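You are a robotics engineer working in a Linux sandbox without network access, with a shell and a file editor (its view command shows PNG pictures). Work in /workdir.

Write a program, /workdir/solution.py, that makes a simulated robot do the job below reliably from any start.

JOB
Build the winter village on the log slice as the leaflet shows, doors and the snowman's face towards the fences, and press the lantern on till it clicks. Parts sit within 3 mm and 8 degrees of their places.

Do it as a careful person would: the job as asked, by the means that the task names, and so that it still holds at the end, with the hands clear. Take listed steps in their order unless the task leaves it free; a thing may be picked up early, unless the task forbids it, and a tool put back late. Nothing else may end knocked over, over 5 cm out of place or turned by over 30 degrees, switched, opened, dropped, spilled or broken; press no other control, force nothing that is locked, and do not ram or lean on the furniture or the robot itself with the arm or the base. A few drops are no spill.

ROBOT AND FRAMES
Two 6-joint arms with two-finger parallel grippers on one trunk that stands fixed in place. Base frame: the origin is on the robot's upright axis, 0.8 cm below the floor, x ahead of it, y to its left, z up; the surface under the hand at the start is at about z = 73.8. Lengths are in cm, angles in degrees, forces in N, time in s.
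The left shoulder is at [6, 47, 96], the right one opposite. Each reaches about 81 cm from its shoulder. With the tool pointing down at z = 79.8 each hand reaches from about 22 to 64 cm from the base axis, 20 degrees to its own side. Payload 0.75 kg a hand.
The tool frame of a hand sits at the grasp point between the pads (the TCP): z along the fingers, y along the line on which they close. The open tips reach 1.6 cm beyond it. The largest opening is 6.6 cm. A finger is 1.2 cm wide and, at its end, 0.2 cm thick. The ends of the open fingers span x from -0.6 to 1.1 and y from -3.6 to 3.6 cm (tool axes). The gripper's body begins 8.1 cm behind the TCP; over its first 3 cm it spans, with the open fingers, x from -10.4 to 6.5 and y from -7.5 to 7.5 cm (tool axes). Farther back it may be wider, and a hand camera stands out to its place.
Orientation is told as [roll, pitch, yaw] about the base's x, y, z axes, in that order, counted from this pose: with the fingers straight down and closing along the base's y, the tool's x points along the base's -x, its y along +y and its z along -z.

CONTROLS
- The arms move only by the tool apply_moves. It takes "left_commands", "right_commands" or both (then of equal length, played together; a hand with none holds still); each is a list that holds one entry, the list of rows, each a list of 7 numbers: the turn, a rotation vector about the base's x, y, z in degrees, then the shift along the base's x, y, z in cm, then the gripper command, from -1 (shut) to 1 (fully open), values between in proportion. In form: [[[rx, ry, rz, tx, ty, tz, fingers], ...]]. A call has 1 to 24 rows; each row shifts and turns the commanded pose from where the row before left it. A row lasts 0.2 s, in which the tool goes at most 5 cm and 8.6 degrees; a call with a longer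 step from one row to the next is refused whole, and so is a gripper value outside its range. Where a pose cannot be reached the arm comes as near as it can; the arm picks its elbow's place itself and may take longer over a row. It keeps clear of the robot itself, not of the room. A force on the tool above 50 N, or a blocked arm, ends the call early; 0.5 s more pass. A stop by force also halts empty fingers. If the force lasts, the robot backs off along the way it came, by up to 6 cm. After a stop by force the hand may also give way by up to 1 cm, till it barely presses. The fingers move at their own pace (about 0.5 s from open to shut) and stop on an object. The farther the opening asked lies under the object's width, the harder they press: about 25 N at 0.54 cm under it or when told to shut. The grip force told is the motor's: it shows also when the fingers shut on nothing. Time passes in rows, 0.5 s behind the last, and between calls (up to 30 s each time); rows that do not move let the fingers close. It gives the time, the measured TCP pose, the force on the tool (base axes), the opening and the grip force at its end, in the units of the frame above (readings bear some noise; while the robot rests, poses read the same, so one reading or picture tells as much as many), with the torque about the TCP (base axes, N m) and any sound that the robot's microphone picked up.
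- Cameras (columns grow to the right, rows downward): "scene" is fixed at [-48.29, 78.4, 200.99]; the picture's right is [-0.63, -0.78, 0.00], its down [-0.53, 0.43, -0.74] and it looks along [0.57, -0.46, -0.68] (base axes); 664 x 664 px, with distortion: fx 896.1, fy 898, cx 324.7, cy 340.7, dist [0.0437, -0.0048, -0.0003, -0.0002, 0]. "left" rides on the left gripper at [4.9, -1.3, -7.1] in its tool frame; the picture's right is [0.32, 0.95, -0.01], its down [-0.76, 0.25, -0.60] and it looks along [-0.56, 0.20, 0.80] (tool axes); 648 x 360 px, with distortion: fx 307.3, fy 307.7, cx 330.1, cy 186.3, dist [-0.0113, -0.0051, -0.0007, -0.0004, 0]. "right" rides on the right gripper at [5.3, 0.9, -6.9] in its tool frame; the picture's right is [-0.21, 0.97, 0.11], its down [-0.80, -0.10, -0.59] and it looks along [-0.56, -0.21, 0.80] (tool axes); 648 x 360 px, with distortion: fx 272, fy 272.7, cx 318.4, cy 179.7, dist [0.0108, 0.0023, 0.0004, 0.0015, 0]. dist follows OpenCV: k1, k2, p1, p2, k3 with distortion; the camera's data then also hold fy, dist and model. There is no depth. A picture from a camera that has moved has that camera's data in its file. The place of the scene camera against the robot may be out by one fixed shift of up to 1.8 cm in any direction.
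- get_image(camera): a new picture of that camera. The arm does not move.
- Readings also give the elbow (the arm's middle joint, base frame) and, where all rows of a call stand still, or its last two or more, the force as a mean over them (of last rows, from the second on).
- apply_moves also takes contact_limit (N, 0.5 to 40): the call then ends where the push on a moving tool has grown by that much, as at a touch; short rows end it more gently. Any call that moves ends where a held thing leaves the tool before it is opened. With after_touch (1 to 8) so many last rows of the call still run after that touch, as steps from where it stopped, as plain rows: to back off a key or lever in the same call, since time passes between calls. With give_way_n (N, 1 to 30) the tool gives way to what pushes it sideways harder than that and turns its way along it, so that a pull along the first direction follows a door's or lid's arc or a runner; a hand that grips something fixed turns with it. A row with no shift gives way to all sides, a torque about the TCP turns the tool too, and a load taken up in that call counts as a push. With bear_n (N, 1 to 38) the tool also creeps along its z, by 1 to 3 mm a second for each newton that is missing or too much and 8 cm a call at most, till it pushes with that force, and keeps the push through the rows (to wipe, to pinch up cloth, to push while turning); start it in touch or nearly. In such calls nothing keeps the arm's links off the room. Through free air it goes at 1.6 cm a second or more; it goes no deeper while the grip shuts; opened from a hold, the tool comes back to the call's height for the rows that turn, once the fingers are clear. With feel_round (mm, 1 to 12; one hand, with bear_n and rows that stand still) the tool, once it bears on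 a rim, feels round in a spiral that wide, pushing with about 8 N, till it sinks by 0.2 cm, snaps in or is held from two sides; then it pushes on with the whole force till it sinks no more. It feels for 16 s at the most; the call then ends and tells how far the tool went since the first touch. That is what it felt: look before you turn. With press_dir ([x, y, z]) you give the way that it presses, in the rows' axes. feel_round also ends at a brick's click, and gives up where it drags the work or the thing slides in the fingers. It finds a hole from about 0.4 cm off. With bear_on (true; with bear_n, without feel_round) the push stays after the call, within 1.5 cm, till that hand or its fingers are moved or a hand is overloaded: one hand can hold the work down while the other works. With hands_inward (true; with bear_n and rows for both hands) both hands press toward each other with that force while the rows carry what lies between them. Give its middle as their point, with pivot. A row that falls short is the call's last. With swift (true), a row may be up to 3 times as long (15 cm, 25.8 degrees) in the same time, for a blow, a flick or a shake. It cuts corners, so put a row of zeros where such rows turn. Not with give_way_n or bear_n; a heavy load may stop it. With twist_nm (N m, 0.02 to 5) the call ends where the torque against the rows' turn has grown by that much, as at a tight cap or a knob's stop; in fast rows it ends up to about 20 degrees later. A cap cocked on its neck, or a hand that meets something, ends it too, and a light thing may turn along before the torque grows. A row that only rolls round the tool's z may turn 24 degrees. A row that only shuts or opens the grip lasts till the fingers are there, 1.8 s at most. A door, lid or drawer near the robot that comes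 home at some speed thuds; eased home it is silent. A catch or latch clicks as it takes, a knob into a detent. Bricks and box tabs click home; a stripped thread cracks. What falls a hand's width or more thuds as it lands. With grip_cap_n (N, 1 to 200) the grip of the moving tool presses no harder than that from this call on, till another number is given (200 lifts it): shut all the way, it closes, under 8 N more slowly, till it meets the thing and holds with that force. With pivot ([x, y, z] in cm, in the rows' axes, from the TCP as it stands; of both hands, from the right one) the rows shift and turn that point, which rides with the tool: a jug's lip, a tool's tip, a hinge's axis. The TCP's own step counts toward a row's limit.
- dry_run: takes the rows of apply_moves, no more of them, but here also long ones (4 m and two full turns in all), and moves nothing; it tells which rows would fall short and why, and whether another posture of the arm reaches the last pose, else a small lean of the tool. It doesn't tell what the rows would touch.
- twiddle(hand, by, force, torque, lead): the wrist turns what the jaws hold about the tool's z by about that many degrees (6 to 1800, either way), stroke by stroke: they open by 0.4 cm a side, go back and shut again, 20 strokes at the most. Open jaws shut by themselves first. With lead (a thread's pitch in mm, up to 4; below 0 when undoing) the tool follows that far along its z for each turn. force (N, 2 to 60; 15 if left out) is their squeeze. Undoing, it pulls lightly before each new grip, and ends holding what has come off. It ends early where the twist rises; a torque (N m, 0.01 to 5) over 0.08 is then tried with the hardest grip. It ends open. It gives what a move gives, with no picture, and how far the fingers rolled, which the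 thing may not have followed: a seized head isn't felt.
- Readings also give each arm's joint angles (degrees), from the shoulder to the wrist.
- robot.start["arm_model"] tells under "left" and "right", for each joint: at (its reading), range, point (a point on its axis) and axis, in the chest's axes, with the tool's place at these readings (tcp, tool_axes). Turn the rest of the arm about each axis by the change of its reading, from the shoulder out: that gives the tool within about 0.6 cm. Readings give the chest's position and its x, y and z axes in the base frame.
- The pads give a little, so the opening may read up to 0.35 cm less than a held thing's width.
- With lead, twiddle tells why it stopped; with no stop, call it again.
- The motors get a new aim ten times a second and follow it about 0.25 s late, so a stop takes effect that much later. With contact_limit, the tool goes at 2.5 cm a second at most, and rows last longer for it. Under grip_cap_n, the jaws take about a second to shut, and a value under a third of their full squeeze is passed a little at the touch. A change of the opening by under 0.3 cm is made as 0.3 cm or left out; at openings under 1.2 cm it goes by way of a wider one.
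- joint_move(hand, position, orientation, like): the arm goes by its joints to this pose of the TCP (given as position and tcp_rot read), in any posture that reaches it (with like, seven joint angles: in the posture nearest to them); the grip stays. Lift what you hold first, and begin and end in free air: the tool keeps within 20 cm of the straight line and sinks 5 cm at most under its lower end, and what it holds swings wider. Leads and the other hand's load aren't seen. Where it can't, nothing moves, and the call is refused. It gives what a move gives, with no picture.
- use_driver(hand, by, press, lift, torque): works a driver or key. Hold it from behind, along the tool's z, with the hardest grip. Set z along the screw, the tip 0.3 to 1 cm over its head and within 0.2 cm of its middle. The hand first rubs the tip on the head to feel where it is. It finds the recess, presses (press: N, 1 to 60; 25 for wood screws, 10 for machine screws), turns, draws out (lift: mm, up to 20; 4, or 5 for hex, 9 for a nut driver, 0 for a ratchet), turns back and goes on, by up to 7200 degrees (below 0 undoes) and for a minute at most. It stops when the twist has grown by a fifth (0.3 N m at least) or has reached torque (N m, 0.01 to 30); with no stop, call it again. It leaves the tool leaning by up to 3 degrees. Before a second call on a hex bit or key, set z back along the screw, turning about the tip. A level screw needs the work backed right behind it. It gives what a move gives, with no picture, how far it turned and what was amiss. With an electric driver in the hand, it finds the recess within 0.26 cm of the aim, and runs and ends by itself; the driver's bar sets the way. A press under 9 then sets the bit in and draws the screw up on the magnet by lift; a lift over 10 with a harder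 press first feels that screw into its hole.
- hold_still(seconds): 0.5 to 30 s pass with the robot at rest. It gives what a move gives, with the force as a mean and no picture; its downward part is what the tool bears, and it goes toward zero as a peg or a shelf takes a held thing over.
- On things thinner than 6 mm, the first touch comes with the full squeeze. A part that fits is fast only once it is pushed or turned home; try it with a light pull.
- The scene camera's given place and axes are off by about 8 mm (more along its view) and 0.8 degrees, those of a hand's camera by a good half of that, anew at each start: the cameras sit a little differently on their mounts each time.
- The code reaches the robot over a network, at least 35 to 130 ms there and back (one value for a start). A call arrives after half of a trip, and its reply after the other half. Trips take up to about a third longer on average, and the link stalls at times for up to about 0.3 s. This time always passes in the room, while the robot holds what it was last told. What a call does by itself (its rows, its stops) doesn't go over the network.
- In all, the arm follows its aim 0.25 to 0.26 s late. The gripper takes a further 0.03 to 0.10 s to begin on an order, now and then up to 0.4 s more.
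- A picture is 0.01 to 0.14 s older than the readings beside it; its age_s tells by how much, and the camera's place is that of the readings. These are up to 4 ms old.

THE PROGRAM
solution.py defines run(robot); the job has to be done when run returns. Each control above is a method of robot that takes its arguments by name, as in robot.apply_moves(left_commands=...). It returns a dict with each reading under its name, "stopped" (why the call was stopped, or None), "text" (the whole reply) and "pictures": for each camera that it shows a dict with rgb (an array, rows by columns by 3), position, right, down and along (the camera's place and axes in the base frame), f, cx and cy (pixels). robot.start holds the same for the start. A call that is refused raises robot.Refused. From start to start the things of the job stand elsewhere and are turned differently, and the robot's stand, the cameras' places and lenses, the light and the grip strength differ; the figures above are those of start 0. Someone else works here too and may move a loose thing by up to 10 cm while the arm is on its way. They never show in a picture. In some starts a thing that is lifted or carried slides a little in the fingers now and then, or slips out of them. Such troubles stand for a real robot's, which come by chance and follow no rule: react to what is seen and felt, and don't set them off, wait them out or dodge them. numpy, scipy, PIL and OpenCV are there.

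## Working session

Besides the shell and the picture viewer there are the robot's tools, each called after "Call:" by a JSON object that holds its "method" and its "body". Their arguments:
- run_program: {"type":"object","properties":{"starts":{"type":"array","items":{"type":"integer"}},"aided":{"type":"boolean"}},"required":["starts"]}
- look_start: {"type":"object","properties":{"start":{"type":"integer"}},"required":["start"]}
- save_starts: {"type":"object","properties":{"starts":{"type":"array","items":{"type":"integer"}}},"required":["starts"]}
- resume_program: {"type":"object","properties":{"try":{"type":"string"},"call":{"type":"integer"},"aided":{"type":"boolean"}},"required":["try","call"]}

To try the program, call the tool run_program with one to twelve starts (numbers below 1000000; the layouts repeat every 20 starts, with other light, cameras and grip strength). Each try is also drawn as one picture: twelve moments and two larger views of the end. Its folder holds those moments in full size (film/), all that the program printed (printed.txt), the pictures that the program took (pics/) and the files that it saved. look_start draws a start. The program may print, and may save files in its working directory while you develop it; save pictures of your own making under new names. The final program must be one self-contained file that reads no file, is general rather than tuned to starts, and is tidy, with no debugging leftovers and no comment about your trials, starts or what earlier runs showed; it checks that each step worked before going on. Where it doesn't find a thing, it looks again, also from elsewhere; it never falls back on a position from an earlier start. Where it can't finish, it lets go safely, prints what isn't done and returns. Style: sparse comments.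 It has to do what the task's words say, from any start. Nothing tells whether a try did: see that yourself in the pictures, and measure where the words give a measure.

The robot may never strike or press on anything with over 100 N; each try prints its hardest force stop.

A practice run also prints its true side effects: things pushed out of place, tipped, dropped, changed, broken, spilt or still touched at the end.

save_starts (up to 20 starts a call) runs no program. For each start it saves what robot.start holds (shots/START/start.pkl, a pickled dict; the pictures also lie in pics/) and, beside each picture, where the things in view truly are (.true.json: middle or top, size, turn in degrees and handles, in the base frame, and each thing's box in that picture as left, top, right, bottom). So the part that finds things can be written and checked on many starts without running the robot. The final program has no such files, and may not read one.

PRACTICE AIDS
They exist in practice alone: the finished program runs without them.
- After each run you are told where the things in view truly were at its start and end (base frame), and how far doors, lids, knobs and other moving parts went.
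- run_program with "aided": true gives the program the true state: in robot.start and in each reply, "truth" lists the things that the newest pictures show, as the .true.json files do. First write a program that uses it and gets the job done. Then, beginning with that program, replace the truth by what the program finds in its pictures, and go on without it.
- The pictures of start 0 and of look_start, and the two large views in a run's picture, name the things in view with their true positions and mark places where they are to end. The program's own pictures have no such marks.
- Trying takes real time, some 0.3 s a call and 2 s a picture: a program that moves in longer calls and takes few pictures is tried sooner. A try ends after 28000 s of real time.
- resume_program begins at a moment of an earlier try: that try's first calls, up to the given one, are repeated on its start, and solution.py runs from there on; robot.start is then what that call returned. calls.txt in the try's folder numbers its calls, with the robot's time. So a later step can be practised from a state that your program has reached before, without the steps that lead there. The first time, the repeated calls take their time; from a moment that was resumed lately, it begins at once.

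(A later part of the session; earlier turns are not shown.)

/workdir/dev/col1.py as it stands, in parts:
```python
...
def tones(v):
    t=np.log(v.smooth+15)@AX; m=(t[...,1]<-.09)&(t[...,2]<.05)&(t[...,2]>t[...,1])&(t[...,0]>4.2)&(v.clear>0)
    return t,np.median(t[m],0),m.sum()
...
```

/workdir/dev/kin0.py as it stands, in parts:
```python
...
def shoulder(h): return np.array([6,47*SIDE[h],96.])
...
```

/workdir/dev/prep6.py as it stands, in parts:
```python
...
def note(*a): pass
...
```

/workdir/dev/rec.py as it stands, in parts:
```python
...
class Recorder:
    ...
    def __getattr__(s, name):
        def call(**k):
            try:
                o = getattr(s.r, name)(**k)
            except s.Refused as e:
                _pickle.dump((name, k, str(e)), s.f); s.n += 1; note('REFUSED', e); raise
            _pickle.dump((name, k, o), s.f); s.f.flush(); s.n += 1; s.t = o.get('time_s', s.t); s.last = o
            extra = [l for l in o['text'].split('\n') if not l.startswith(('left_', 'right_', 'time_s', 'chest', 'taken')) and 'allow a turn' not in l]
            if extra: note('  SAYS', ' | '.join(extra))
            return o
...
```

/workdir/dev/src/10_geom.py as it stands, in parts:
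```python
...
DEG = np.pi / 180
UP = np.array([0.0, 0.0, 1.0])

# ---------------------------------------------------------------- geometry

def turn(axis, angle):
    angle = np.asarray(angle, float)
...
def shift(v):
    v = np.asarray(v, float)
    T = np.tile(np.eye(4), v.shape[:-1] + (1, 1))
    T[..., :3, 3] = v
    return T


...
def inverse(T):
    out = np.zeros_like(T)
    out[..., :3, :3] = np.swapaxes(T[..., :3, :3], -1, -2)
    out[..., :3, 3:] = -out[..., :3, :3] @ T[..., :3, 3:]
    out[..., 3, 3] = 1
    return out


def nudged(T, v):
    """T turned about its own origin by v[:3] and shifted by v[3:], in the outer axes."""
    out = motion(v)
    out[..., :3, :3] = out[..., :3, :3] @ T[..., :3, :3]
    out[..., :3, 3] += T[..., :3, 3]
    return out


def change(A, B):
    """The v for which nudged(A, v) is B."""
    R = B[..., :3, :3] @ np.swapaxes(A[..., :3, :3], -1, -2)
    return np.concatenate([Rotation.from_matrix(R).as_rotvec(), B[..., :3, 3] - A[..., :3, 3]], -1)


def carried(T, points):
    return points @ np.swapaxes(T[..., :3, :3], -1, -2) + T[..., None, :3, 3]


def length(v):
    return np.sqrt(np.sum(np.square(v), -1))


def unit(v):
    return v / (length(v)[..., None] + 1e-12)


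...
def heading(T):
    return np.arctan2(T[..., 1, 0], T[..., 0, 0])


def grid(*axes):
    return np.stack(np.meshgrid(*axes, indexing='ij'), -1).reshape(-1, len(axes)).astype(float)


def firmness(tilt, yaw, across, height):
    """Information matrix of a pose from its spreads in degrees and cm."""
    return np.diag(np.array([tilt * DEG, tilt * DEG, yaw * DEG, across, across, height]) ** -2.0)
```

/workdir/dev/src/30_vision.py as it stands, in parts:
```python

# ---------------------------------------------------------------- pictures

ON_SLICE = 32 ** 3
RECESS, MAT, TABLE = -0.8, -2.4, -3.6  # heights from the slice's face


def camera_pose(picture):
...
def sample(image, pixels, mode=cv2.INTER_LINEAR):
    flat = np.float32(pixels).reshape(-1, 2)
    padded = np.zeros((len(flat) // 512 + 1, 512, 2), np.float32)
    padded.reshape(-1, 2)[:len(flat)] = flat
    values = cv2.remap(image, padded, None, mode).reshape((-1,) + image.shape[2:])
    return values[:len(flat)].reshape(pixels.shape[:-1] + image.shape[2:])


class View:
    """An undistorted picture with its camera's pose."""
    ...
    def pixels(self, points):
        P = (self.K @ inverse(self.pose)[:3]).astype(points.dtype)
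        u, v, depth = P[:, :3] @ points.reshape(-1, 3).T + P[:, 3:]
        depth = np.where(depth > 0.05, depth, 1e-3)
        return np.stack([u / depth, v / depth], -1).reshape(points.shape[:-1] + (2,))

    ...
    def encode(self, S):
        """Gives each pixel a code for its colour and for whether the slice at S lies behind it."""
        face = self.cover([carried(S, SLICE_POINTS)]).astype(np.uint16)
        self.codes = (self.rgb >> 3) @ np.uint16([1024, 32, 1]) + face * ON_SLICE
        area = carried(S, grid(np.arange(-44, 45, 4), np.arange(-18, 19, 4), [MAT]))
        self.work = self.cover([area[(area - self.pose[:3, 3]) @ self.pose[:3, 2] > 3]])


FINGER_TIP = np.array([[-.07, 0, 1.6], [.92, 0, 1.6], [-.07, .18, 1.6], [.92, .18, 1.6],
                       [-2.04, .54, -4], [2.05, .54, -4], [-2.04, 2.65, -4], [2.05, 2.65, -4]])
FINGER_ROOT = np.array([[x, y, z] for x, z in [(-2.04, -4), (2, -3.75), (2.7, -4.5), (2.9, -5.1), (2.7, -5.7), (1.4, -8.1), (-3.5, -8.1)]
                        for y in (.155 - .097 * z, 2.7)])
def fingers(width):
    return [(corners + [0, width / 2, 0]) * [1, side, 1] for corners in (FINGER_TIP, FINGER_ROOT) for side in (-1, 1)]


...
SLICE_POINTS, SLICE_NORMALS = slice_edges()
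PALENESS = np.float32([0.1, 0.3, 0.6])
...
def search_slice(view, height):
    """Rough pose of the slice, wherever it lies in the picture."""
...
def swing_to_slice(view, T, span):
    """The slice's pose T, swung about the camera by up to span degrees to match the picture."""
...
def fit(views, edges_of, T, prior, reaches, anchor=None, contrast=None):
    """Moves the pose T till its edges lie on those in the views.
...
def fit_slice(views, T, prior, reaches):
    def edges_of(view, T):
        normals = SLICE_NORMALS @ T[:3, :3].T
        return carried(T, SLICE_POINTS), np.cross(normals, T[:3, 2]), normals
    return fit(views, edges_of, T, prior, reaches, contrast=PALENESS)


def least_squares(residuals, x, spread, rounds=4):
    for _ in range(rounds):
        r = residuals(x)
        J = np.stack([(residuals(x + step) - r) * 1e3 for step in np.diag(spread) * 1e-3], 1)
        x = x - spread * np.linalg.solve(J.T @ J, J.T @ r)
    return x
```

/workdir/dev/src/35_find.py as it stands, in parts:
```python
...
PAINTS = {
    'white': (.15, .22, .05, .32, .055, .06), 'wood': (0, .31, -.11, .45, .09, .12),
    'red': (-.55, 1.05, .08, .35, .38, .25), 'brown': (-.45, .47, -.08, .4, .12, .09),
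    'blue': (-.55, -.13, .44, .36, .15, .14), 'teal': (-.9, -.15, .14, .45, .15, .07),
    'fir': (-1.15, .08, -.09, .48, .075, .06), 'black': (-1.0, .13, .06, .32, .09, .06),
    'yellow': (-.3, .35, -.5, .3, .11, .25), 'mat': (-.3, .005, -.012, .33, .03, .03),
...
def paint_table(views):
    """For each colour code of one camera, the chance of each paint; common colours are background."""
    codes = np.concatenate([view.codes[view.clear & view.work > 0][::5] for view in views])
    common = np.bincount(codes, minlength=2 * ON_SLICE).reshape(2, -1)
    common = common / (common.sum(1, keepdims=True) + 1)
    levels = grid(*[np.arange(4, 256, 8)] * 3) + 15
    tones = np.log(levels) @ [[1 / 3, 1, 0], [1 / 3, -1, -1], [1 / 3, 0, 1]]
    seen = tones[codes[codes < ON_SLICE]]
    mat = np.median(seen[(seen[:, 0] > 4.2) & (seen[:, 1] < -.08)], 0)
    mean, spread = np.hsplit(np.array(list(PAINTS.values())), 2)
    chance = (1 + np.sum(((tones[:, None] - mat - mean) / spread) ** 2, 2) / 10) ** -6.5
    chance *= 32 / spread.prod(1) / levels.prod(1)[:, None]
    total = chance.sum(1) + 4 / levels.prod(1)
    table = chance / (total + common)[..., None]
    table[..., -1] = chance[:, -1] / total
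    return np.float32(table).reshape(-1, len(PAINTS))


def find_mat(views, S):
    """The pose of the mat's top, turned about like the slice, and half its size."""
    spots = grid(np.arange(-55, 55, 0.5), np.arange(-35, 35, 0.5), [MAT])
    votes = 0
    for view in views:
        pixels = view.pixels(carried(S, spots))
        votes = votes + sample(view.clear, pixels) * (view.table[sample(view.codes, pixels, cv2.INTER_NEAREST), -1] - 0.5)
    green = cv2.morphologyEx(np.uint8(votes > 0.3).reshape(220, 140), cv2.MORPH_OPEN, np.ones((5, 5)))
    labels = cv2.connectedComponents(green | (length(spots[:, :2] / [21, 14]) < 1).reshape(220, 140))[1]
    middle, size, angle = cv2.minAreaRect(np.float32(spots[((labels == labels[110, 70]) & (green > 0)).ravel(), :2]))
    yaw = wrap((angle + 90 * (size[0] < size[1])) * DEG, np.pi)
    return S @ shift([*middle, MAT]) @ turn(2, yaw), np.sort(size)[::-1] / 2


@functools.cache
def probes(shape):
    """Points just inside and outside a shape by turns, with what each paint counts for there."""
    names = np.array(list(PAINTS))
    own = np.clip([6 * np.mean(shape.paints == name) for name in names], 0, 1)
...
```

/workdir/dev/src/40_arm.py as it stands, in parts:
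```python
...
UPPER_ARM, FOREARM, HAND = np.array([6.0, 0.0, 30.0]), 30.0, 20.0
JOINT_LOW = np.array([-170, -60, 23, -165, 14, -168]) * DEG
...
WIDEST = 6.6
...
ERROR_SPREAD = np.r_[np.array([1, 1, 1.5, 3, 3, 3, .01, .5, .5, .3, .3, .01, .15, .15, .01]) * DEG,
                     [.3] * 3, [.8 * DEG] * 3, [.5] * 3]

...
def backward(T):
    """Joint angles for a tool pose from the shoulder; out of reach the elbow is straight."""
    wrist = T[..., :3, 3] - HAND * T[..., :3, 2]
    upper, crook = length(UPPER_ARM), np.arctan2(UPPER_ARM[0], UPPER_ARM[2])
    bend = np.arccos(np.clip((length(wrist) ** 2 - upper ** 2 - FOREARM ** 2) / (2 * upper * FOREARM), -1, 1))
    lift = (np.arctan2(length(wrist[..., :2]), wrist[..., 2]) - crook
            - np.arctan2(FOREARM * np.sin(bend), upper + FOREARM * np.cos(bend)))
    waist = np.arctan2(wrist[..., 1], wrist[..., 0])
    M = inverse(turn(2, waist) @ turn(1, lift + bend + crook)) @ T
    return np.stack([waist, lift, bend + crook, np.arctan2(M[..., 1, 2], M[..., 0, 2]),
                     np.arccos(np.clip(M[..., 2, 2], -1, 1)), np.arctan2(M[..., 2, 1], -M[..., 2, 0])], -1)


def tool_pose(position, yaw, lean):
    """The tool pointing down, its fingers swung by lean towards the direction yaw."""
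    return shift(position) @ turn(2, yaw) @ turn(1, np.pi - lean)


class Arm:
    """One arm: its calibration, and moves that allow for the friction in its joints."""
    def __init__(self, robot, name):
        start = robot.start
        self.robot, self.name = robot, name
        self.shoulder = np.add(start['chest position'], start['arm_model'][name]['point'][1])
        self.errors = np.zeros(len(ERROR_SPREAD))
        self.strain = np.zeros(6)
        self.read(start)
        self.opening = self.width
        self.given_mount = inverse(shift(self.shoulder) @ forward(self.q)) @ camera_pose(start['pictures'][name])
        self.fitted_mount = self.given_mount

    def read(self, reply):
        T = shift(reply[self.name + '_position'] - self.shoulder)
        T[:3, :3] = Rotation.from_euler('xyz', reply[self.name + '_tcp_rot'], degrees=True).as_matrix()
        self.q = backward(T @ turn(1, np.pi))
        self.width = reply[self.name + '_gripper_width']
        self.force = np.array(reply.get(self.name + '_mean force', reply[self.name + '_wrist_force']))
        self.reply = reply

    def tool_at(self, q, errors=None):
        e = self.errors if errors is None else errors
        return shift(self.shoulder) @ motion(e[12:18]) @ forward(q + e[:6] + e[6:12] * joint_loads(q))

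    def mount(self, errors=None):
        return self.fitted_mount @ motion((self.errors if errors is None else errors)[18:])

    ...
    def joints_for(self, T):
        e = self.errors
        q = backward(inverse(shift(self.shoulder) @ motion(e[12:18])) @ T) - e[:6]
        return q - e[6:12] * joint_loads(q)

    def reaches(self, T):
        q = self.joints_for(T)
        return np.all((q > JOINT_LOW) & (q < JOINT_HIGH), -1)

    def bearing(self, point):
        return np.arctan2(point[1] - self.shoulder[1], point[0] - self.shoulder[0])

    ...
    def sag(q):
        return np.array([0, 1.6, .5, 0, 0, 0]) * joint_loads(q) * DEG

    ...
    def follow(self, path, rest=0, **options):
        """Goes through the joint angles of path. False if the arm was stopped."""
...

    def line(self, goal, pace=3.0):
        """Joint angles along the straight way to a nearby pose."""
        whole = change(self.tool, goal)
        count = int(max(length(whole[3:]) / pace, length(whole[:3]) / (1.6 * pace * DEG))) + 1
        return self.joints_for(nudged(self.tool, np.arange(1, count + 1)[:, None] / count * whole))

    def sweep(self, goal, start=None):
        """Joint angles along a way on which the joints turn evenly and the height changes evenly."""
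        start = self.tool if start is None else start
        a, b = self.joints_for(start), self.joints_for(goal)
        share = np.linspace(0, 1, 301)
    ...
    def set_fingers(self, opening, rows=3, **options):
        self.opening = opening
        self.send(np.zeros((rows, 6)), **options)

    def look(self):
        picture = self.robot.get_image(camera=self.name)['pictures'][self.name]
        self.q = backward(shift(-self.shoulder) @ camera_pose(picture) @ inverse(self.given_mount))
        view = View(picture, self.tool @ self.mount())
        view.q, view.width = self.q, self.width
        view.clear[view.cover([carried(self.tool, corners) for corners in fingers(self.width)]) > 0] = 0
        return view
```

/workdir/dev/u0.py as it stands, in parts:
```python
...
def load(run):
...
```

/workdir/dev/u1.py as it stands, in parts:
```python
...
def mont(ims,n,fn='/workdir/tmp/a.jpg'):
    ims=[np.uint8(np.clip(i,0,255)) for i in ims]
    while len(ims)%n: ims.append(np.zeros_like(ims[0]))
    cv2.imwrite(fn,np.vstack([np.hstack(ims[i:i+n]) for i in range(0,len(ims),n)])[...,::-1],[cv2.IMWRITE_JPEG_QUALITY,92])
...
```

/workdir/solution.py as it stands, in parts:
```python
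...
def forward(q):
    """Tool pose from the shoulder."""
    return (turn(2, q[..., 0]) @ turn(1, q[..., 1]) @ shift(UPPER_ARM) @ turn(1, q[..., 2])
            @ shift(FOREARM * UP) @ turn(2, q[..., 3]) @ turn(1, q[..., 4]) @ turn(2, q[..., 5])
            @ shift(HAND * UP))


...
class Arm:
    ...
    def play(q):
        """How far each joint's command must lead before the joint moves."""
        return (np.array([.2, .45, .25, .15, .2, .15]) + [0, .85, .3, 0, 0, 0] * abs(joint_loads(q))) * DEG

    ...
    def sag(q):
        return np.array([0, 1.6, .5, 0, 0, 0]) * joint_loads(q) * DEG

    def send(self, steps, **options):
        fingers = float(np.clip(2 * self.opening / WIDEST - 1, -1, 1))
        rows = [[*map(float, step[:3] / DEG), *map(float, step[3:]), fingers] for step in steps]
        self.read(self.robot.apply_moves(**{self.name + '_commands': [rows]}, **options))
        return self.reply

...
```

```bash
cd /workdir && python3 - <<'E'
s=open('dev/src/40_arm.py').read()
s=s.replace('''"""Joint angles for a tool pose from the shoulder; out of reach the elbow is straight."""''','''"""Joint angles for a tool pose from the shoulder; out of reach the elbow is just past its limit."""''')
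s=s.replace('''    bend = np.arccos(np.clip((length(wrist) ** 2 - upper ** 2 - FOREARM ** 2) / (2 * upper * FOREARM), -1, 1))
''','''    bend = np.arccos(np.clip((length(wrist) ** 2 - upper ** 2 - FOREARM ** 2) / (2 * upper * FOREARM), -1, 1))
    bend = np.maximum(bend, JOINT_LOW[2] - crook - 4 * DEG)
''')
s=s.replace('''[.3] * 3, [.8 * DEG] * 3, [.5] * 3]''','''[.3] * 3, [.15 * DEG] * 3, [.03] * 3]''')
s=s.replace('''    def line(self, goal, pace=3.0):
        """Joint angles along the straight way to a nearby pose."""
        whole = change(self.tool, goal)
        count = int(max(length(whole[3:]) / pace, length(whole[:3]) / (1.6 * pace * DEG))) + 1
        return self.joints_for(nudged(self.tool, np.arange(1, count + 1)[:, None] / count * whole))

    def sweep(self, goal, start=None):
        """Joint angles along a way on which the joints turn evenly and the height changes evenly."""
        start = self.tool if start is None else start
''','''    def line(self, start, goal, pace=3.0):
        """Joint angles along the straight way between two poses."""
        whole = change(start, goal)
        count = int(max(length(whole[3:]) / pace, length(whole[:3]) / (1.6 * pace * DEG))) + 1
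        return self.joints_for(nudged(start, np.arange(1, count + 1)[:, None] / count * whole))

    def sweep(self, start, goal):
        """Joint angles along a way on which the joints turn evenly and the height changes evenly."""
''')
s=s.replace('''        self.strain = np.zeros(6)
        self.read(start)''','''        self.strain = np.zeros(6)
        self.load = None
        self.read(start)''')
s=s.replace('''        view.q, view.width = self.q, self.width
''','''        view.q, view.width, view.tool, view.arm = self.q, self.width, self.tool, self
''')
s=s.replace("np.array([0, 1.6, .5, 0, 0, 0])","np.array([0, 2, .45, .35, .3, 0])")
open('dev/src/40_arm.py','w').write(s)
E
cat > dev/src/45_site.py <<'E'


# ---------------------------------------------------------------- the work place

def hand_points(width):
    """Points on the underside of a hand, in the tool's frame."""
    shares = np.r_[0, .07, .15, .25:1.01:.125][:, None, None]
    tip = (FINGER_TIP[:4] + shares * (FINGER_TIP[4:] - FINGER_TIP[:4])).reshape(-1, 2, 3)
    finger = np.concatenate([*tip, tip.mean(1), FINGER_ROOT]) + [0, width / 2, 0]
    return np.concatenate([finger, finger * [1, -1, 1],
                           grid(np.linspace(-3.3, 3.5, 4), np.linspace(-7.8, 7.8, 9), [-7.7]),
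                           grid([-3.3, 3.5], np.linspace(-7.8, 7.8, 9), [-12.5]),
                           grid([3.5, 6.8], [-2.7, -.9, .9, 2.7], [-5.3, -8.5]),
                           grid(np.linspace(-12.8, -5, 5), [-2.8, -.9, .9, 2.8], [-9.5]),
                           grid([-12.8], [-2.8, 0, 2.8], [-13, -17]),
                           grid([-4, 4], [-3.3, 0, 3.3], [-15, -18, -21, -24])])


class Relief:
    """A map of the heights of things, each given by its corners."""
    CELL, CORNER = 0.2, np.array([0, -80])

    def __init__(self, hulls):
        heights = np.zeros((800, 500), np.float32)
        for corners in sorted(hulls, key=lambda corners: corners[:, 2].max()):
            outline = cv2.convexHull(np.int32(np.rint((corners[:, :2] - self.CORNER) / self.CELL)))
            cv2.fillConvexPoly(heights, outline, float(corners[:, 2].max()))
        self.maps = {0: heights}

    def height(self, points, margin=0):
        """The greatest height within margin of each point."""
        cells = round(margin / self.CELL)
        if cells not in self.maps:
            self.maps[cells] = cv2.dilate(self.maps[0], cv2.getStructuringElement(cv2.MORPH_ELLIPSE, (2 * cells + 1,) * 2))
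        return sample(self.maps[cells], (points[..., :2] - self.CORNER) / self.CELL, cv2.INTER_NEAREST)

    def gap(self, points, margin):
        return np.min(points[..., 2] - self.height(points, margin), -1)


class Part:
    def __init__(self, name, pose):
        self.name, self.shape, self.pose = name, SHAPES[name], pose
        self.seated = False

    def hulls(self):
        return [carried(self.pose, solid.corners) for solid in self.shape.solids]


class Site:
    """The arms and what is known of the things on the table."""

    def __init__(self, robot):
        self.robot = robot
        self.arms = [Arm(robot, name) for name in ('left', 'right')]
        self.parts, self.views, self.busy = [], [], None
        scene = View(robot.start['pictures']['scene'])
        S = fit_slice([scene], search_slice(scene, 76.8), firmness(1, 10, 3, .5), [5, 3, 2, 2])[0]
        self.slice = shift(S[:3, 3]) @ turn(2, heading(S))
        scene.encode(self.slice)
        scene.table = paint_table([scene])
        self.mat, self.mat_half = find_mat([scene], self.slice)

    def ground(self):
        long, wide = self.mat_half
        return [grid([0, 100], [-80, 80], [self.slice[2, 3] + TABLE]),
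                carried(self.mat, grid([-long, long], [-wide, wide], [0])),
                carried(self.slice, SLICE_POINTS * [1.045, 1.055, 1])]

    def relief(self, *without):
        """All that a hand must stay clear of; the leaflet rises behind the mat."""
        long, wide = self.mat_half
        hulls = self.ground() + [grid([0, 18], [-80, 80], [87])]
        hulls += [carried(self.mat, grid([-80, 80], [wide + behind, 90], [1.7 * behind - 2])) for behind in range(2, 18)]
        if not self.parts:
            hulls.append(carried(self.mat, grid([-long - 6, long + 6], [-wide - 6, wide], [9.5])))
        return Relief(hulls + [hull for part in self.parts if part not in without for hull in part.hulls()])

    def travel(self, arm, goal):
        """Goes up, across and down to goal. The other arm makes way first."""
        if self.busy not in (None, arm):
            self.park(self.busy)
        self.busy = arm
        relief, points = self.relief(arm.load), hand_points(max(arm.width, arm.opening))
        if arm.load:
            points = np.r_[points, carried(arm.hold, arm.load.shape.skin[:150])]
        start = arm.tool
        for level in min(start[2, 3], goal[2, 3]) + np.arange(0, 30):
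            a, b = (shift(max(level - T[2, 3], 0) * UP) @ T for T in (start, goal))
            across = arm.sweep(a, b)
            if relief.gap(carried(arm.tool_at(across), points), 2.4).min() > 1.5:
                break
        return arm.follow(np.r_[arm.line(start, a), across, arm.line(b, goal)], rest=1)

    def park(self, arm):
        self.travel(arm, tool_pose(arm.shoulder + [24, 3 * np.sign(arm.shoulder[1]), 8], 0, 0))
        self.busy = None

    def viewpoint(self, arm, target, distance, yaw, lean):
        """The free pose nearest to the wish from which the camera has target beside the fingers."""
        wish = [distance, arm.bearing(target) + yaw * DEG * np.sign(arm.shoulder[1]), lean * DEG]
        options = wish + grid(np.arange(-4, 17, 2), np.arange(-60, 61, 15) * DEG, np.arange(-30, 46, 5) * DEG)
        poses = tool_pose(np.zeros(3), options[:, 1], options[:, 2])
        ahead = carried(arm.mount(), options[:, :1] * unit(np.array([0, -0.3, 1])))
        poses[:, :3, 3] = target - carried(poses, ahead[:, None])[:, 0]
        poses = poses[np.argsort(length((options - wish) / [4, 25 * DEG, 10 * DEG]))]
        poses = poses[arm.reaches(poses) & (poses[:, 0, 3] > 21)]
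        poses = poses[self.relief().gap(carried(poses, hand_points(WIDEST)), 2.4) > 2]
        return poses[0] if len(poses) else None

    def look_at(self, arm, target, *wish):
        pose = self.viewpoint(arm, target, *wish)
        if pose is None:
            return None
        arm.opening = WIDEST
        self.travel(arm, pose)
        self.views.append(arm.look())
        return self.views[-1]


# ---------------------------------------------------------------- calibration

def fit_mount(arm):
    """Finds where the camera sits on the hand from how it sees the fingers."""
    views = []
    for opening in (4, WIDEST):
        arm.set_fingers(opening)
        view = arm.look()
        view.pose, view.clear = arm.given_mount, view.frame
        views.append(view)
    fits = [fit(views, finger_edges, shift(-ahead * arm.given_mount[:3, 2]), firmness(1, 1, .8, .8),
                [30, 20, 10, 6, 4, 2, 2], np.eye(4), PALENESS) for ahead in (-1, 0, 1, 1.8)]
    arm.fitted_mount = inverse(max(fits, key=lambda found: found[2])[0]) @ arm.given_mount


def solve_errors(site, sights):
    """The arms' errors and the slice's pose that agree best with all sightings of the slice."""
    spread = np.r_[ERROR_SPREAD, ERROR_SPREAD, 1e-4, 1e-4, .1, 3, 3, 3]

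    def residuals(x):
        out = [x / spread]
        for arm, errors in zip(site.arms, x[:-6].reshape(2, -1)):
            if sights[arm]:
                q, seen, weight = map(np.array, zip(*sights[arm]))
                miss = change(nudged(site.slice, x[-6:]), arm.tool_at(q, errors) @ arm.mount(errors) @ seen)
                out.append((weight @ miss[..., None]).ravel())
        return np.concatenate(out)

    x = least_squares(residuals, np.r_[site.arms[0].errors, site.arms[1].errors, np.zeros(6)], spread, 3)
    site.arms[0].errors, site.arms[1].errors = x[:-6].reshape(2, -1)
    S = nudged(site.slice, x[-6:] * [0, 0, 1, 1, 1, 1])
    site.slice, site.mat = S, S @ inverse(site.slice) @ site.mat


def calibrate(site):
    wishes = [(30, 0, 0), (28, 45, -10), (24, 100, 0), (26, 140, -10), (24, 40, 30),
              (24, 0, 35), (24, -45, 20), (26, -100, -5), (22, -20, -15)]
    sights = {arm: [] for arm in site.arms}
    site.park(site.arms[1])
    for arm in site.arms:
        site.travel(arm, site.viewpoint(arm, site.slice[:3, 3], *wishes[0]))
        fit_mount(arm)
        for wish in wishes:
            view = site.look_at(arm, site.slice[:3, 3], *wish)
            if view is None:
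                continue
            S, information, met = find_slice(view, site.slice)
            if met > 0.55:
                weight = np.linalg.inv(np.linalg.inv(information) + np.linalg.inv(firmness(.08, .08, .04, .04)))
                sights[arm].append((view.q, inverse(view.pose) @ S, np.linalg.cholesky(weight).T))
                solve_errors(site, sights)
        note(arm.name, len(sights[arm]), arm.errors[:6] / DEG, site.slice[:3, 3], heading(site.slice) / DEG)
        if len(sights[arm]) < 4:
            raise Unfinished('the log slice was not seen well enough')
    for view in site.views:
        view.pose = view.arm.tool_at(view.q) @ view.arm.mount()
E
cat >> dev/src/30_vision.py <<'E'
E
python3 - <<'E'
s=open('/workdir/dev/src/30_vision.py').read()
s=s.replace('''def least_squares(''','''def find_slice(view, T):
    """Fits the slice near T or, failing that, wherever it is in the picture."""
    found = fit_slice([view], swing_to_slice(view, T, 4), firmness(5, 5, 3, 3), [10, 6, 4, 2, 2])
    if found[2] > 0.55:
        return found
    return fit_slice([view], swing_to_slice(view, search_slice(view, T[2, 3]), 2.4), firmness(5, 10, 3, 3), [14, 10, 6, 4, 2, 2])


def least_squares(''')
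open('/workdir/dev/src/30_vision.py','w').write(s)
s=open('/workdir/dev/src/10_geom.py').read()
s=s.replace('''

# ---------------------------------------------------------------- geometry''','''

class Unfinished(Exception):
    """The job cannot go on."""


# ---------------------------------------------------------------- geometry''')
open('/workdir/dev/src/10_geom.py','w').write(s)
s=open('/workdir/dev/u1.py').read()
s+='''def note(*a): print(*a)
class R: pass
def truth_of(s):
    out=[]
    for f in glob.glob(f'shots/{s%20}/pics/*.true.json'):
        j=json.load(open(f))
        for t in (j if isinstance(j,list) else j['things']):
            if not any(u['name']==t['name'] and length(np.subtract(u['centre'],t['centre']))<1 for u in out): out.append(t)
    return out
'''
open('/workdir/dev/u1.py','w').write(s)
E
cat > dev/t_site.py <<'E'
exec(open('dev/u1.py').read())
for s in range(20):
    r=R(); r.start=pickle.load(open(f'shots/{s}/start.pkl','rb')); t0=time.time(); site=Site(r); lg=truth_of(s)[0]
    M=inverse(site.slice)@site.mat; t1=time.time(); vp=[site.viewpoint(a,site.slice[:3,3],24,100,0) is not None for a in site.arms]
    print(s,site.slice[:2,3]-lg['centre'][:2],'%.1f %.1f'%(site.slice[2,3]-lg['foot_top_z'][1],heading(site.slice)/DEG-lg['yaw']),'mat',M[:2,3],'%.0f'%(heading(M)/DEG),site.mat_half,vp,'%.1f %.2f'%(t1-t0,time.time()-t1))
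E
python3 dev/t_site.py
```

```text
0 [0.83 2.82] -1.2 0.5 mat [4.53 0.91] 12 [32.85 15.72] [True, True] 0.4 0.03
1 [1.71 2.2 ] 2.1 0.8 mat [ 1.21 -1.18] -14 [38.44 15.76] [True, True] 0.4 0.03
2 [-0.08  1.34] -0.9 0.0 mat [0.07 0.02] -7 [35.78 15.91] [True, True] 0.4 0.03
3 [-0.98 -2.22] 0.3 -0.4 mat [-0.71 -0.29] 17 [37.88 15.92] [True, True] 0.4 0.03
4 [-0.96 -0.86] 1.2 1.1 mat [-1.75 -1.04] 10 [37.99 15.86] [True, True] 0.4 0.03
5 [-1.97 -0.74] -0.2 0.0 mat [ 1.75 -1.75] -0 [37.75 15.75] [True, True] 0.4 0.03
6 [ 0.75 -0.81] 0.7 0.1 mat [-8.01  2.53] -14 [32.25 15.84] [True, True] 0.4 0.03
7 [-2.46  0.82] 1.2 -0.4 mat [-2.08 -0.21] 15 [37.98 15.91] [True, True] 0.4 0.03
8 [2.42 1.06] -0.9 0.3 mat [-1.75  0.19] 1 [37.28 15.84] [True, True] 0.4 0.03
9 [-0.58 -1.35] 0.6 0.8 mat [13.69 10.47] -36 [10.    2.59] [True, True] 0.4 0.03
10 [-1.84 -0.26] 1.3 -0.1 mat [-2.47 -0.88] -14 [37.84 15.89] [True, True] 0.4 0.03
11 [-1.38  1.33] -0.6 -0.4 mat [-1.76 -2.09] 15 [37.42 15.94] [True, True] 0.4 0.03
12 [-0.42 -0.37] 1.1 0.4 mat [-0.17 -1.41] -13 [38.01 15.9 ] [True, True] 0.4 0.03
13 [ 1.78 -2.66] -0.4 0.1 mat [-3.05 -0.82] -20 [38.4  15.84] [True, True] 0.4 0.03
14 [-2.31  0.31] -0.9 -0.5 mat [-3.92 -1.79] 4 [36.58 15.8 ] [True, True] 0.4 0.03
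15 [-0.13  0.37] 1.3 -0.2 mat [ 1.71 -1.7 ] -17 [38.3  15.96] [True, True] 0.4 0.03
16 [ 0.23 -1.97] -1.3 0.0 mat [ 2.71 -0.  ] 12 [37.58 15.91] [True, True] 0.4 0.03
17 [-2.01  2.16] -0.1 -0.7 mat [-3.87 -0.94] 12 [31.92 15.82] [True, True] 0.4 0.04
18 [-2.68 -0.91] -0.7 -1.0 mat [1.14 0.42] -15 [37.82 15.85] [True, True] 0.4 0.03
19 [ 1.23 -2.65] -1.2 -0.2 mat [-0.79 -0.22] 10 [37.39 15.97] [True, True] 0.4 0.03
```

```bash
cd /workdir && python3 - <<'E'
s=open('dev/src/30_vision.py').read()
s=s.replace('''        area = carried(S, grid(np.arange(-44''','''        beside = self.pixels(carried(S, grid(np.r_[-30:-19:.5, 19:30:.5], np.arange(-7, 7, .5), [MAT])))
        self.beside = sample(self.codes, beside, cv2.INTER_NEAREST)[sample(self.clear, beside) > 0] % ON_SLICE
        area = carried(S, grid(np.arange(-44''')
open('dev/src/30_vision.py','w').write(s)
s=open('dev/src/35_find.py').read()
s=s.replace('''    seen = tones[codes[codes < ON_SLICE]]
    mat = np.median(seen[(seen[:, 0] > 4.2) & (seen[:, 1] < -.08)], 0)
''','''    seen = tones[np.concatenate([view.beside for view in views])]
    mat = np.median(seen[seen[:, 1] < np.quantile(seen[:, 1], 0.2) + 0.07], 0)
''')
open('dev/src/35_find.py','w').write(s)
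E
python3 dev/t_site.py | cut -d' ' -f1,5- | sed 's/.*mat//' | cut -c1-36 | paste - - 
cat > dev/src/50_survey.py <<'E'


# ---------------------------------------------------------------- survey

def colour_code(site, views):
    for view in views:
        view.encode(site.slice)
    for arm in site.arms:
        own = [view for view in views if view.arm is arm]
        if own:
            arm.table = paint_table(own)
        for view in own:
            view.table = arm.table


def look_over_mat(site):
    views = []
    for arm in site.arms[::-1]:
        side = -np.sign(arm.shoulder[1])
        for x, y, *wish in [(27, 8, 24, -110, 0), (27, -8, 22, -120, 10), (27, -8, 22, -45, 20), (27, 8, 22, -45, 20),
                            (27, 0, 28, 0, -15), (27, 8, 22, 30, 20), (27, -8, 22, 30, 20), (14, -11, 22, 45, -15),
                            (14, -11, 22, 130, 5), (27, -8, 22, 120, 10), (27, 8, 24, 110, 0)]:
            target = site.slice[:3, 3] + site.mat[:3, :3] @ [side * x, y, 0]
            views.append(site.look_at(arm, target, *wish))
    return [view for view in views if view]
E
cat > dev/exp3.py <<'E'

def raw(arm, dqs, rest=0):
    qs = arm.cmd + np.r_[np.zeros((1, 6)), np.cumsum(dqs, 0)]; P = forward(qs); arm.cmd = qs[-1]
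    arm.send(list(change(P[:-1], P[1:])) + [np.zeros(6)] * rest)
def run(robot):
    site = Site(robot); calibrate(site); V = look_over_mat(site)
    _pickle.dump((site.slice, [dict(rgb=v.rgb, frame=v.clear, focal=v.focal, middle=v.middle, pose=v.pose, arm=v.arm.name, survey=v in V) for v in site.views]), open('views.pkl', 'wb'))
    arm = site.arms[0]; S = site.slice; out = []
    c = carried(S, np.array([[-.6, -2, 0]]))[0]
    T = next(T for T in (tool_pose(c, arm.bearing(c), l * DEG) @ shift([-.43, 0, -1.6]) for l in range(0, 45, 5)) if arm.reaches(shift([3, -3, 8]) @ T))
    arm.opening = 0; site.travel(arm, shift(5 * UP) @ T); arm.cmd = arm.q + arm.strain - arm.sag(arm.q)
    w = np.array([1, 2, -1.5, 1, 1, 1]) * DEG
    for step, n, rows in ((.15, 6, 1), (-.15, 12, 1), (.15, 12, 1), (-.6, 4, 3), (.6, 4, 3), (-.6, 4, 1), (.6, 3, 1)):
        for k in range(n):
            raw(arm, np.tile(w * step / rows, (rows, 1))); out.append(('hyst', step, arm.cmd, arm.q, arm.force))
        raw(arm, np.zeros((3, 6))); out.append(('hyst', 0, arm.cmd, arm.q, arm.force))
    arm.strain = np.sign(w) * arm.play(arm.q)
    arm.follow(arm.line(arm.tool, shift(1 * UP) @ T, 1)); arm.follow(arm.line(arm.tool, shift(.5 * UP) @ T, .3))
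    for k in range(14):
        arm.send([np.r_[0, 0, 0, 0, 0, -.15]] * 2 + [np.zeros(6)] * 2); d = change(T, arm.tool); note('press', .5 - .3 * (k + 1), d[:3] / DEG, d[3:] @ turn(2, arm.bearing(c))[:3, :3], arm.force); out.append(('press', k, arm.q, arm.q, arm.force))
    arm.send([np.r_[0, 0, 0, 0, 0, 1.2]] * 3); arm.follow(arm.line(arm.tool, shift(6 * UP) @ T))
    c = carried(S, np.array([[3.5, -1.8, -.5]]))[0]; T[:3, 3] = c - T[:3, :3] @ [.43, 0, 1.6]
    site.travel(arm, shift(2 * UP) @ T); arm.follow(arm.line(arm.tool, T, .5))
    for k in range(10):
        arm.send([np.r_[0, 0, 0, -.2 * np.cos(arm.bearing(c)), -.2 * np.sin(arm.bearing(c)), 0]] * 2 + [np.zeros(6)] * 2); d = change(T, arm.tool); note('drag', -.4 * (k + 1), d[:3] / DEG, d[3:] @ turn(2, arm.bearing(c))[:3, :3], arm.force)
    arm.follow(arm.line(arm.tool, shift(6 * UP) @ arm.tool))
    v = site.look_at(arm, S[:3, 3], 26, 0, 0); M, _, met = find_slice(v, S); d = change(S, M); note('log moved', met, d[:3] / DEG, d[3:])
    _pickle.dump(out, open('hyst.pkl', 'wb')); site.park(arm)
E
python3 - <<'E'
s=open('/workdir/dev/rec.py').read()
s=s.replace("and 'allow a turn' not in l]","and 'allow a turn' not in l and 'stops so far' not in l]")
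open('/workdir/dev/rec.py','w').write(s)
E
cat dev/src/*.py dev/exp3.py dev/rec.py > solution.py; python3 -c "import solution"
```

```text
 [4.34 0.87] 12 [33.15 15.72] [True,	 [ 1.22 -1.12] -14 [38.44 15.83] [Tr
 [ 2.04 -0.21] -7 [37.66 15.81] [Tru	 [-0.74 -0.3 ] 17 [37.86 15.92] [Tru
 [-1.75 -1.04] 10 [37.99 15.86] [Tru	 [-0.75 -1.75] -0 [35.25 15.75] [Tru
 [-7.96  2.48] -14 [32.19 15.82] [Tr	 [-2.12 -0.22] 15 [38.02 15.91] [Tru
 [-2.25 -0.  ] 0 [36.77 15.77] [True	 [13.42 10.05] -40 [9.95 2.8 ] [True
 [-2.47 -0.85] -14 [37.75 15.95] [Tr	 [-1.76 -2.09] 15 [37.42 15.94] [Tru
 [-0.11 -1.42] -13 [37.92 15.9 ] [Tr	 [-2.97 -0.84] -20 [38.32 15.83] [Tr
 [-4.14 -1.81] 4 [36.3 15.8] [True, 	 [ 1.71 -1.7 ] -17 [38.3  15.96] [Tr
 [ 2.71 -0.  ] 12 [37.58 15.91] [Tru	 [-3.87 -0.94] 12 [31.92 15.82] [Tru
 [1.14 0.42] -15 [37.82 15.85] [True	 [-0.79 -0.22] 10 [37.39 15.97] [Tru
```

```bash
cd /workdir && cat > dev/t_mat.py <<'E'
exec(open('dev/u1.py').read())
ims=[]
for s in (9,6):
    r=R(); r.start=pickle.load(open(f'shots/{s}/start.pkl','rb')); site=Site(r); v=View(r.start['pictures']['scene']); v.encode(site.slice); tb=paint_table([v])
    ims+=[v.rgb[200:600,50:550],np.repeat(255*tb[v.codes,-1:][200:600,50:550],3,2)]
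mont(ims,2)
E
python3 dev/t_mat.py
```

```text
(no output)
```

View /workdir/tmp/a.jpg

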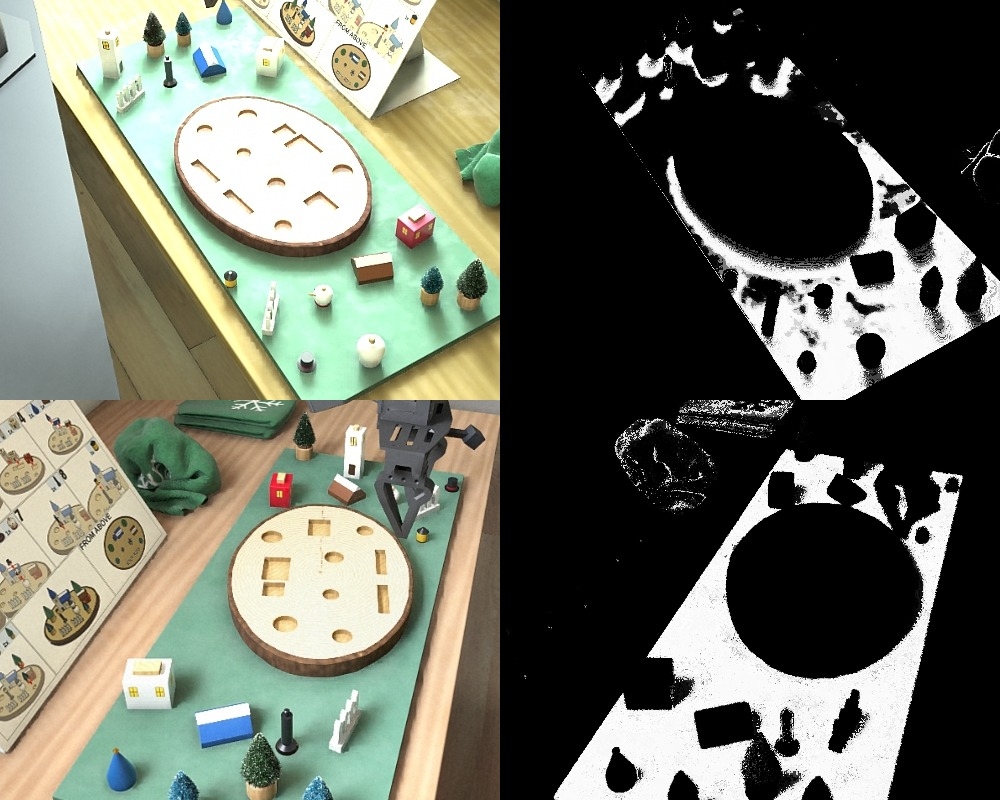

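```bash
cd /workdir && python3 - <<'E'
import re
s=open('dev/src/35_find.py').read()
a=s.index('def find_mat'); b=s.index('@functools.cache')
s=s[:a]+'''def find_mat(views, S):
    """The pose of the green mat's top, turned about like the slice."""
    spots = grid(np.arange(-45, 45.1, 0.4), np.arange(-22, 22.1, 0.4), [MAT])
    beside = carried(S, grid(np.r_[-30:-19, 20:31], np.arange(-7, 8), [MAT]))
    greens = []
    for view in views:
        redness = np.log((view.smooth[..., 0] + 15) / (view.smooth[..., 1] + 15))
        greens.append(np.sign(np.float32(np.quantile(sample(redness, view.pixels(beside)), 0.2)) + 0.18 - redness) * view.clear)
    best = (-np.inf, None)
    for T in S @ turn(2, np.arange(-35, 36) * DEG):
        votes = sum(sample(green, view.pixels(carried(T, spots))) for view, green in zip(views, greens))
        votes = cv2.blur(votes.reshape(226, 111), tuple(np.int32(5 * MAT_HALF[::-1])), borderType=cv2.BORDER_CONSTANT)
        if votes.max() > best[0]:
            best = (votes.max(), T @ shift(spots[votes.argmax()]))
    return best[1]


'''+s[b:]
s=s.replace('''    table = chance / (total + common)[..., None]
    table[..., -1] = chance[:, -1] / total
    return np.float32(table).reshape(-1, len(PAINTS))''','''    return np.float32(chance / (total + common)[..., None]).reshape(-1, len(PAINTS))''')
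open('dev/src/35_find.py','w').write(s)
s=open('dev/src/30_vision.py').read()
s=s.replace("from the slice's face\n","from the slice's face\nMAT_HALF = np.array([37.9, 15.9])\n")
open('dev/src/30_vision.py','w').write(s)
s=open('dev/src/45_site.py').read()
s=s.replace('''        scene.encode(self.slice)
        scene.table = paint_table([scene])
        self.mat, self.mat_half = find_mat''','''        self.mat = find_mat''').replace('self.mat_half','MAT_HALF')
open('dev/src/45_site.py','w').write(s)
s=open('dev/src/50_survey.py').read()
s=s.replace("site.slice[:3, 3] + site.mat[:3, :3] @ [side * x, y, 0]","carried(site.mat, np.array([[side * x, y, 2]]))[0]")
open('dev/src/50_survey.py','w').write(s)
E
sed -i 's/site.mat_half,//' dev/t_site.py; python3 dev/t_site.py | sed 's/.*mat//;s/\[True, True\]//' | paste - - - ; cat dev/src/*.py dev/exp3.py dev/rec.py > solution.py; python3 -c "import solution"
```

```text
 [49.9   4.32] 31  0.4 0.03	 [ 43.47 -11.66] -14  0.4 0.03	 [ 2.18 -0.27] -7  0.4 0.04
 [-0.57 -0.18] 17  0.4 0.03	 [-1.31 -0.64] 10  0.4 0.03	 [ 1.43 -1.58] 1  0.4 0.03
 [-43.57  11.27] -14  0.4 0.03	 [-43.47 -11.65] 15  0.4 0.04	 [-1.4  0.4] 0  0.4 0.04
 [44.4  -7.41] -11  0.4 0.03	 [-40.53 -20.57] 35  0.4 0.04	 [-1.75 -2.08] 14  0.4 0.04
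 [-0.58 -1.5 ] -14  0.4 0.03	 [-42.97  13.51] -20  0.4 0.03	 [-44.78  -4.74] 4  0.4 0.03
 [ 0.99 -1.56] -17  0.4 0.03	 [44.18  8.57] 12  0.4 0.04	 [-44.02  -9.36] 12  0.4 0.04
 [1.07 0.13] -15  0.4 0.03	 [44.25  8.21] 10  0.4 0.03	
```

```bash
cd /workdir && python3 - <<'E'
s=open('dev/src/35_find.py').read()
s=s.replace("greens.append(np.sign(np.float32(np.quantile(sample(redness, view.pixels(beside)), 0.2)) + 0.18 - redness) * view.clear)",
"greens.append(np.float32((redness < np.quantile(sample(redness, view.pixels(beside)), 0.2) + 0.18) - 0.15) * view.clear)")
open('dev/src/35_find.py','w').write(s)
E
python3 dev/t_site.py | sed 's/.*mat//;s/\[True, True\].*//' | paste - - - - -; cat dev/src/*.py dev/exp3.py dev/rec.py > solution.py; python3 -c "import solution"
```

```text
 [ 0.67 -0.28] 11 	 [ 1.94 -1.31] -14 	 [ 2.18 -0.27] -7 	 [-0.57 -0.18] 17 	 [-1.31 -0.64] 10 
 [ 1.43 -1.58] 1 	 [-2.81  1.11] -14 	 [-2.23 -0.22] 16 	 [-1.4  0.4] 0 	 [-1.32  0.61] -9 
 [-2.62 -1.41] -14 	 [-1.75 -2.08] 14 	 [-0.58 -1.5 ] -14 	 [-3.88 -0.72] -20 	 [-2.88 -1.81] 4 
 [ 0.99 -1.56] -17 	 [2.63 0.1 ] 11 	 [1.76 0.37] 12 	 [1.07 0.13] -15 	 [-0.98 -0.19] 11 
```

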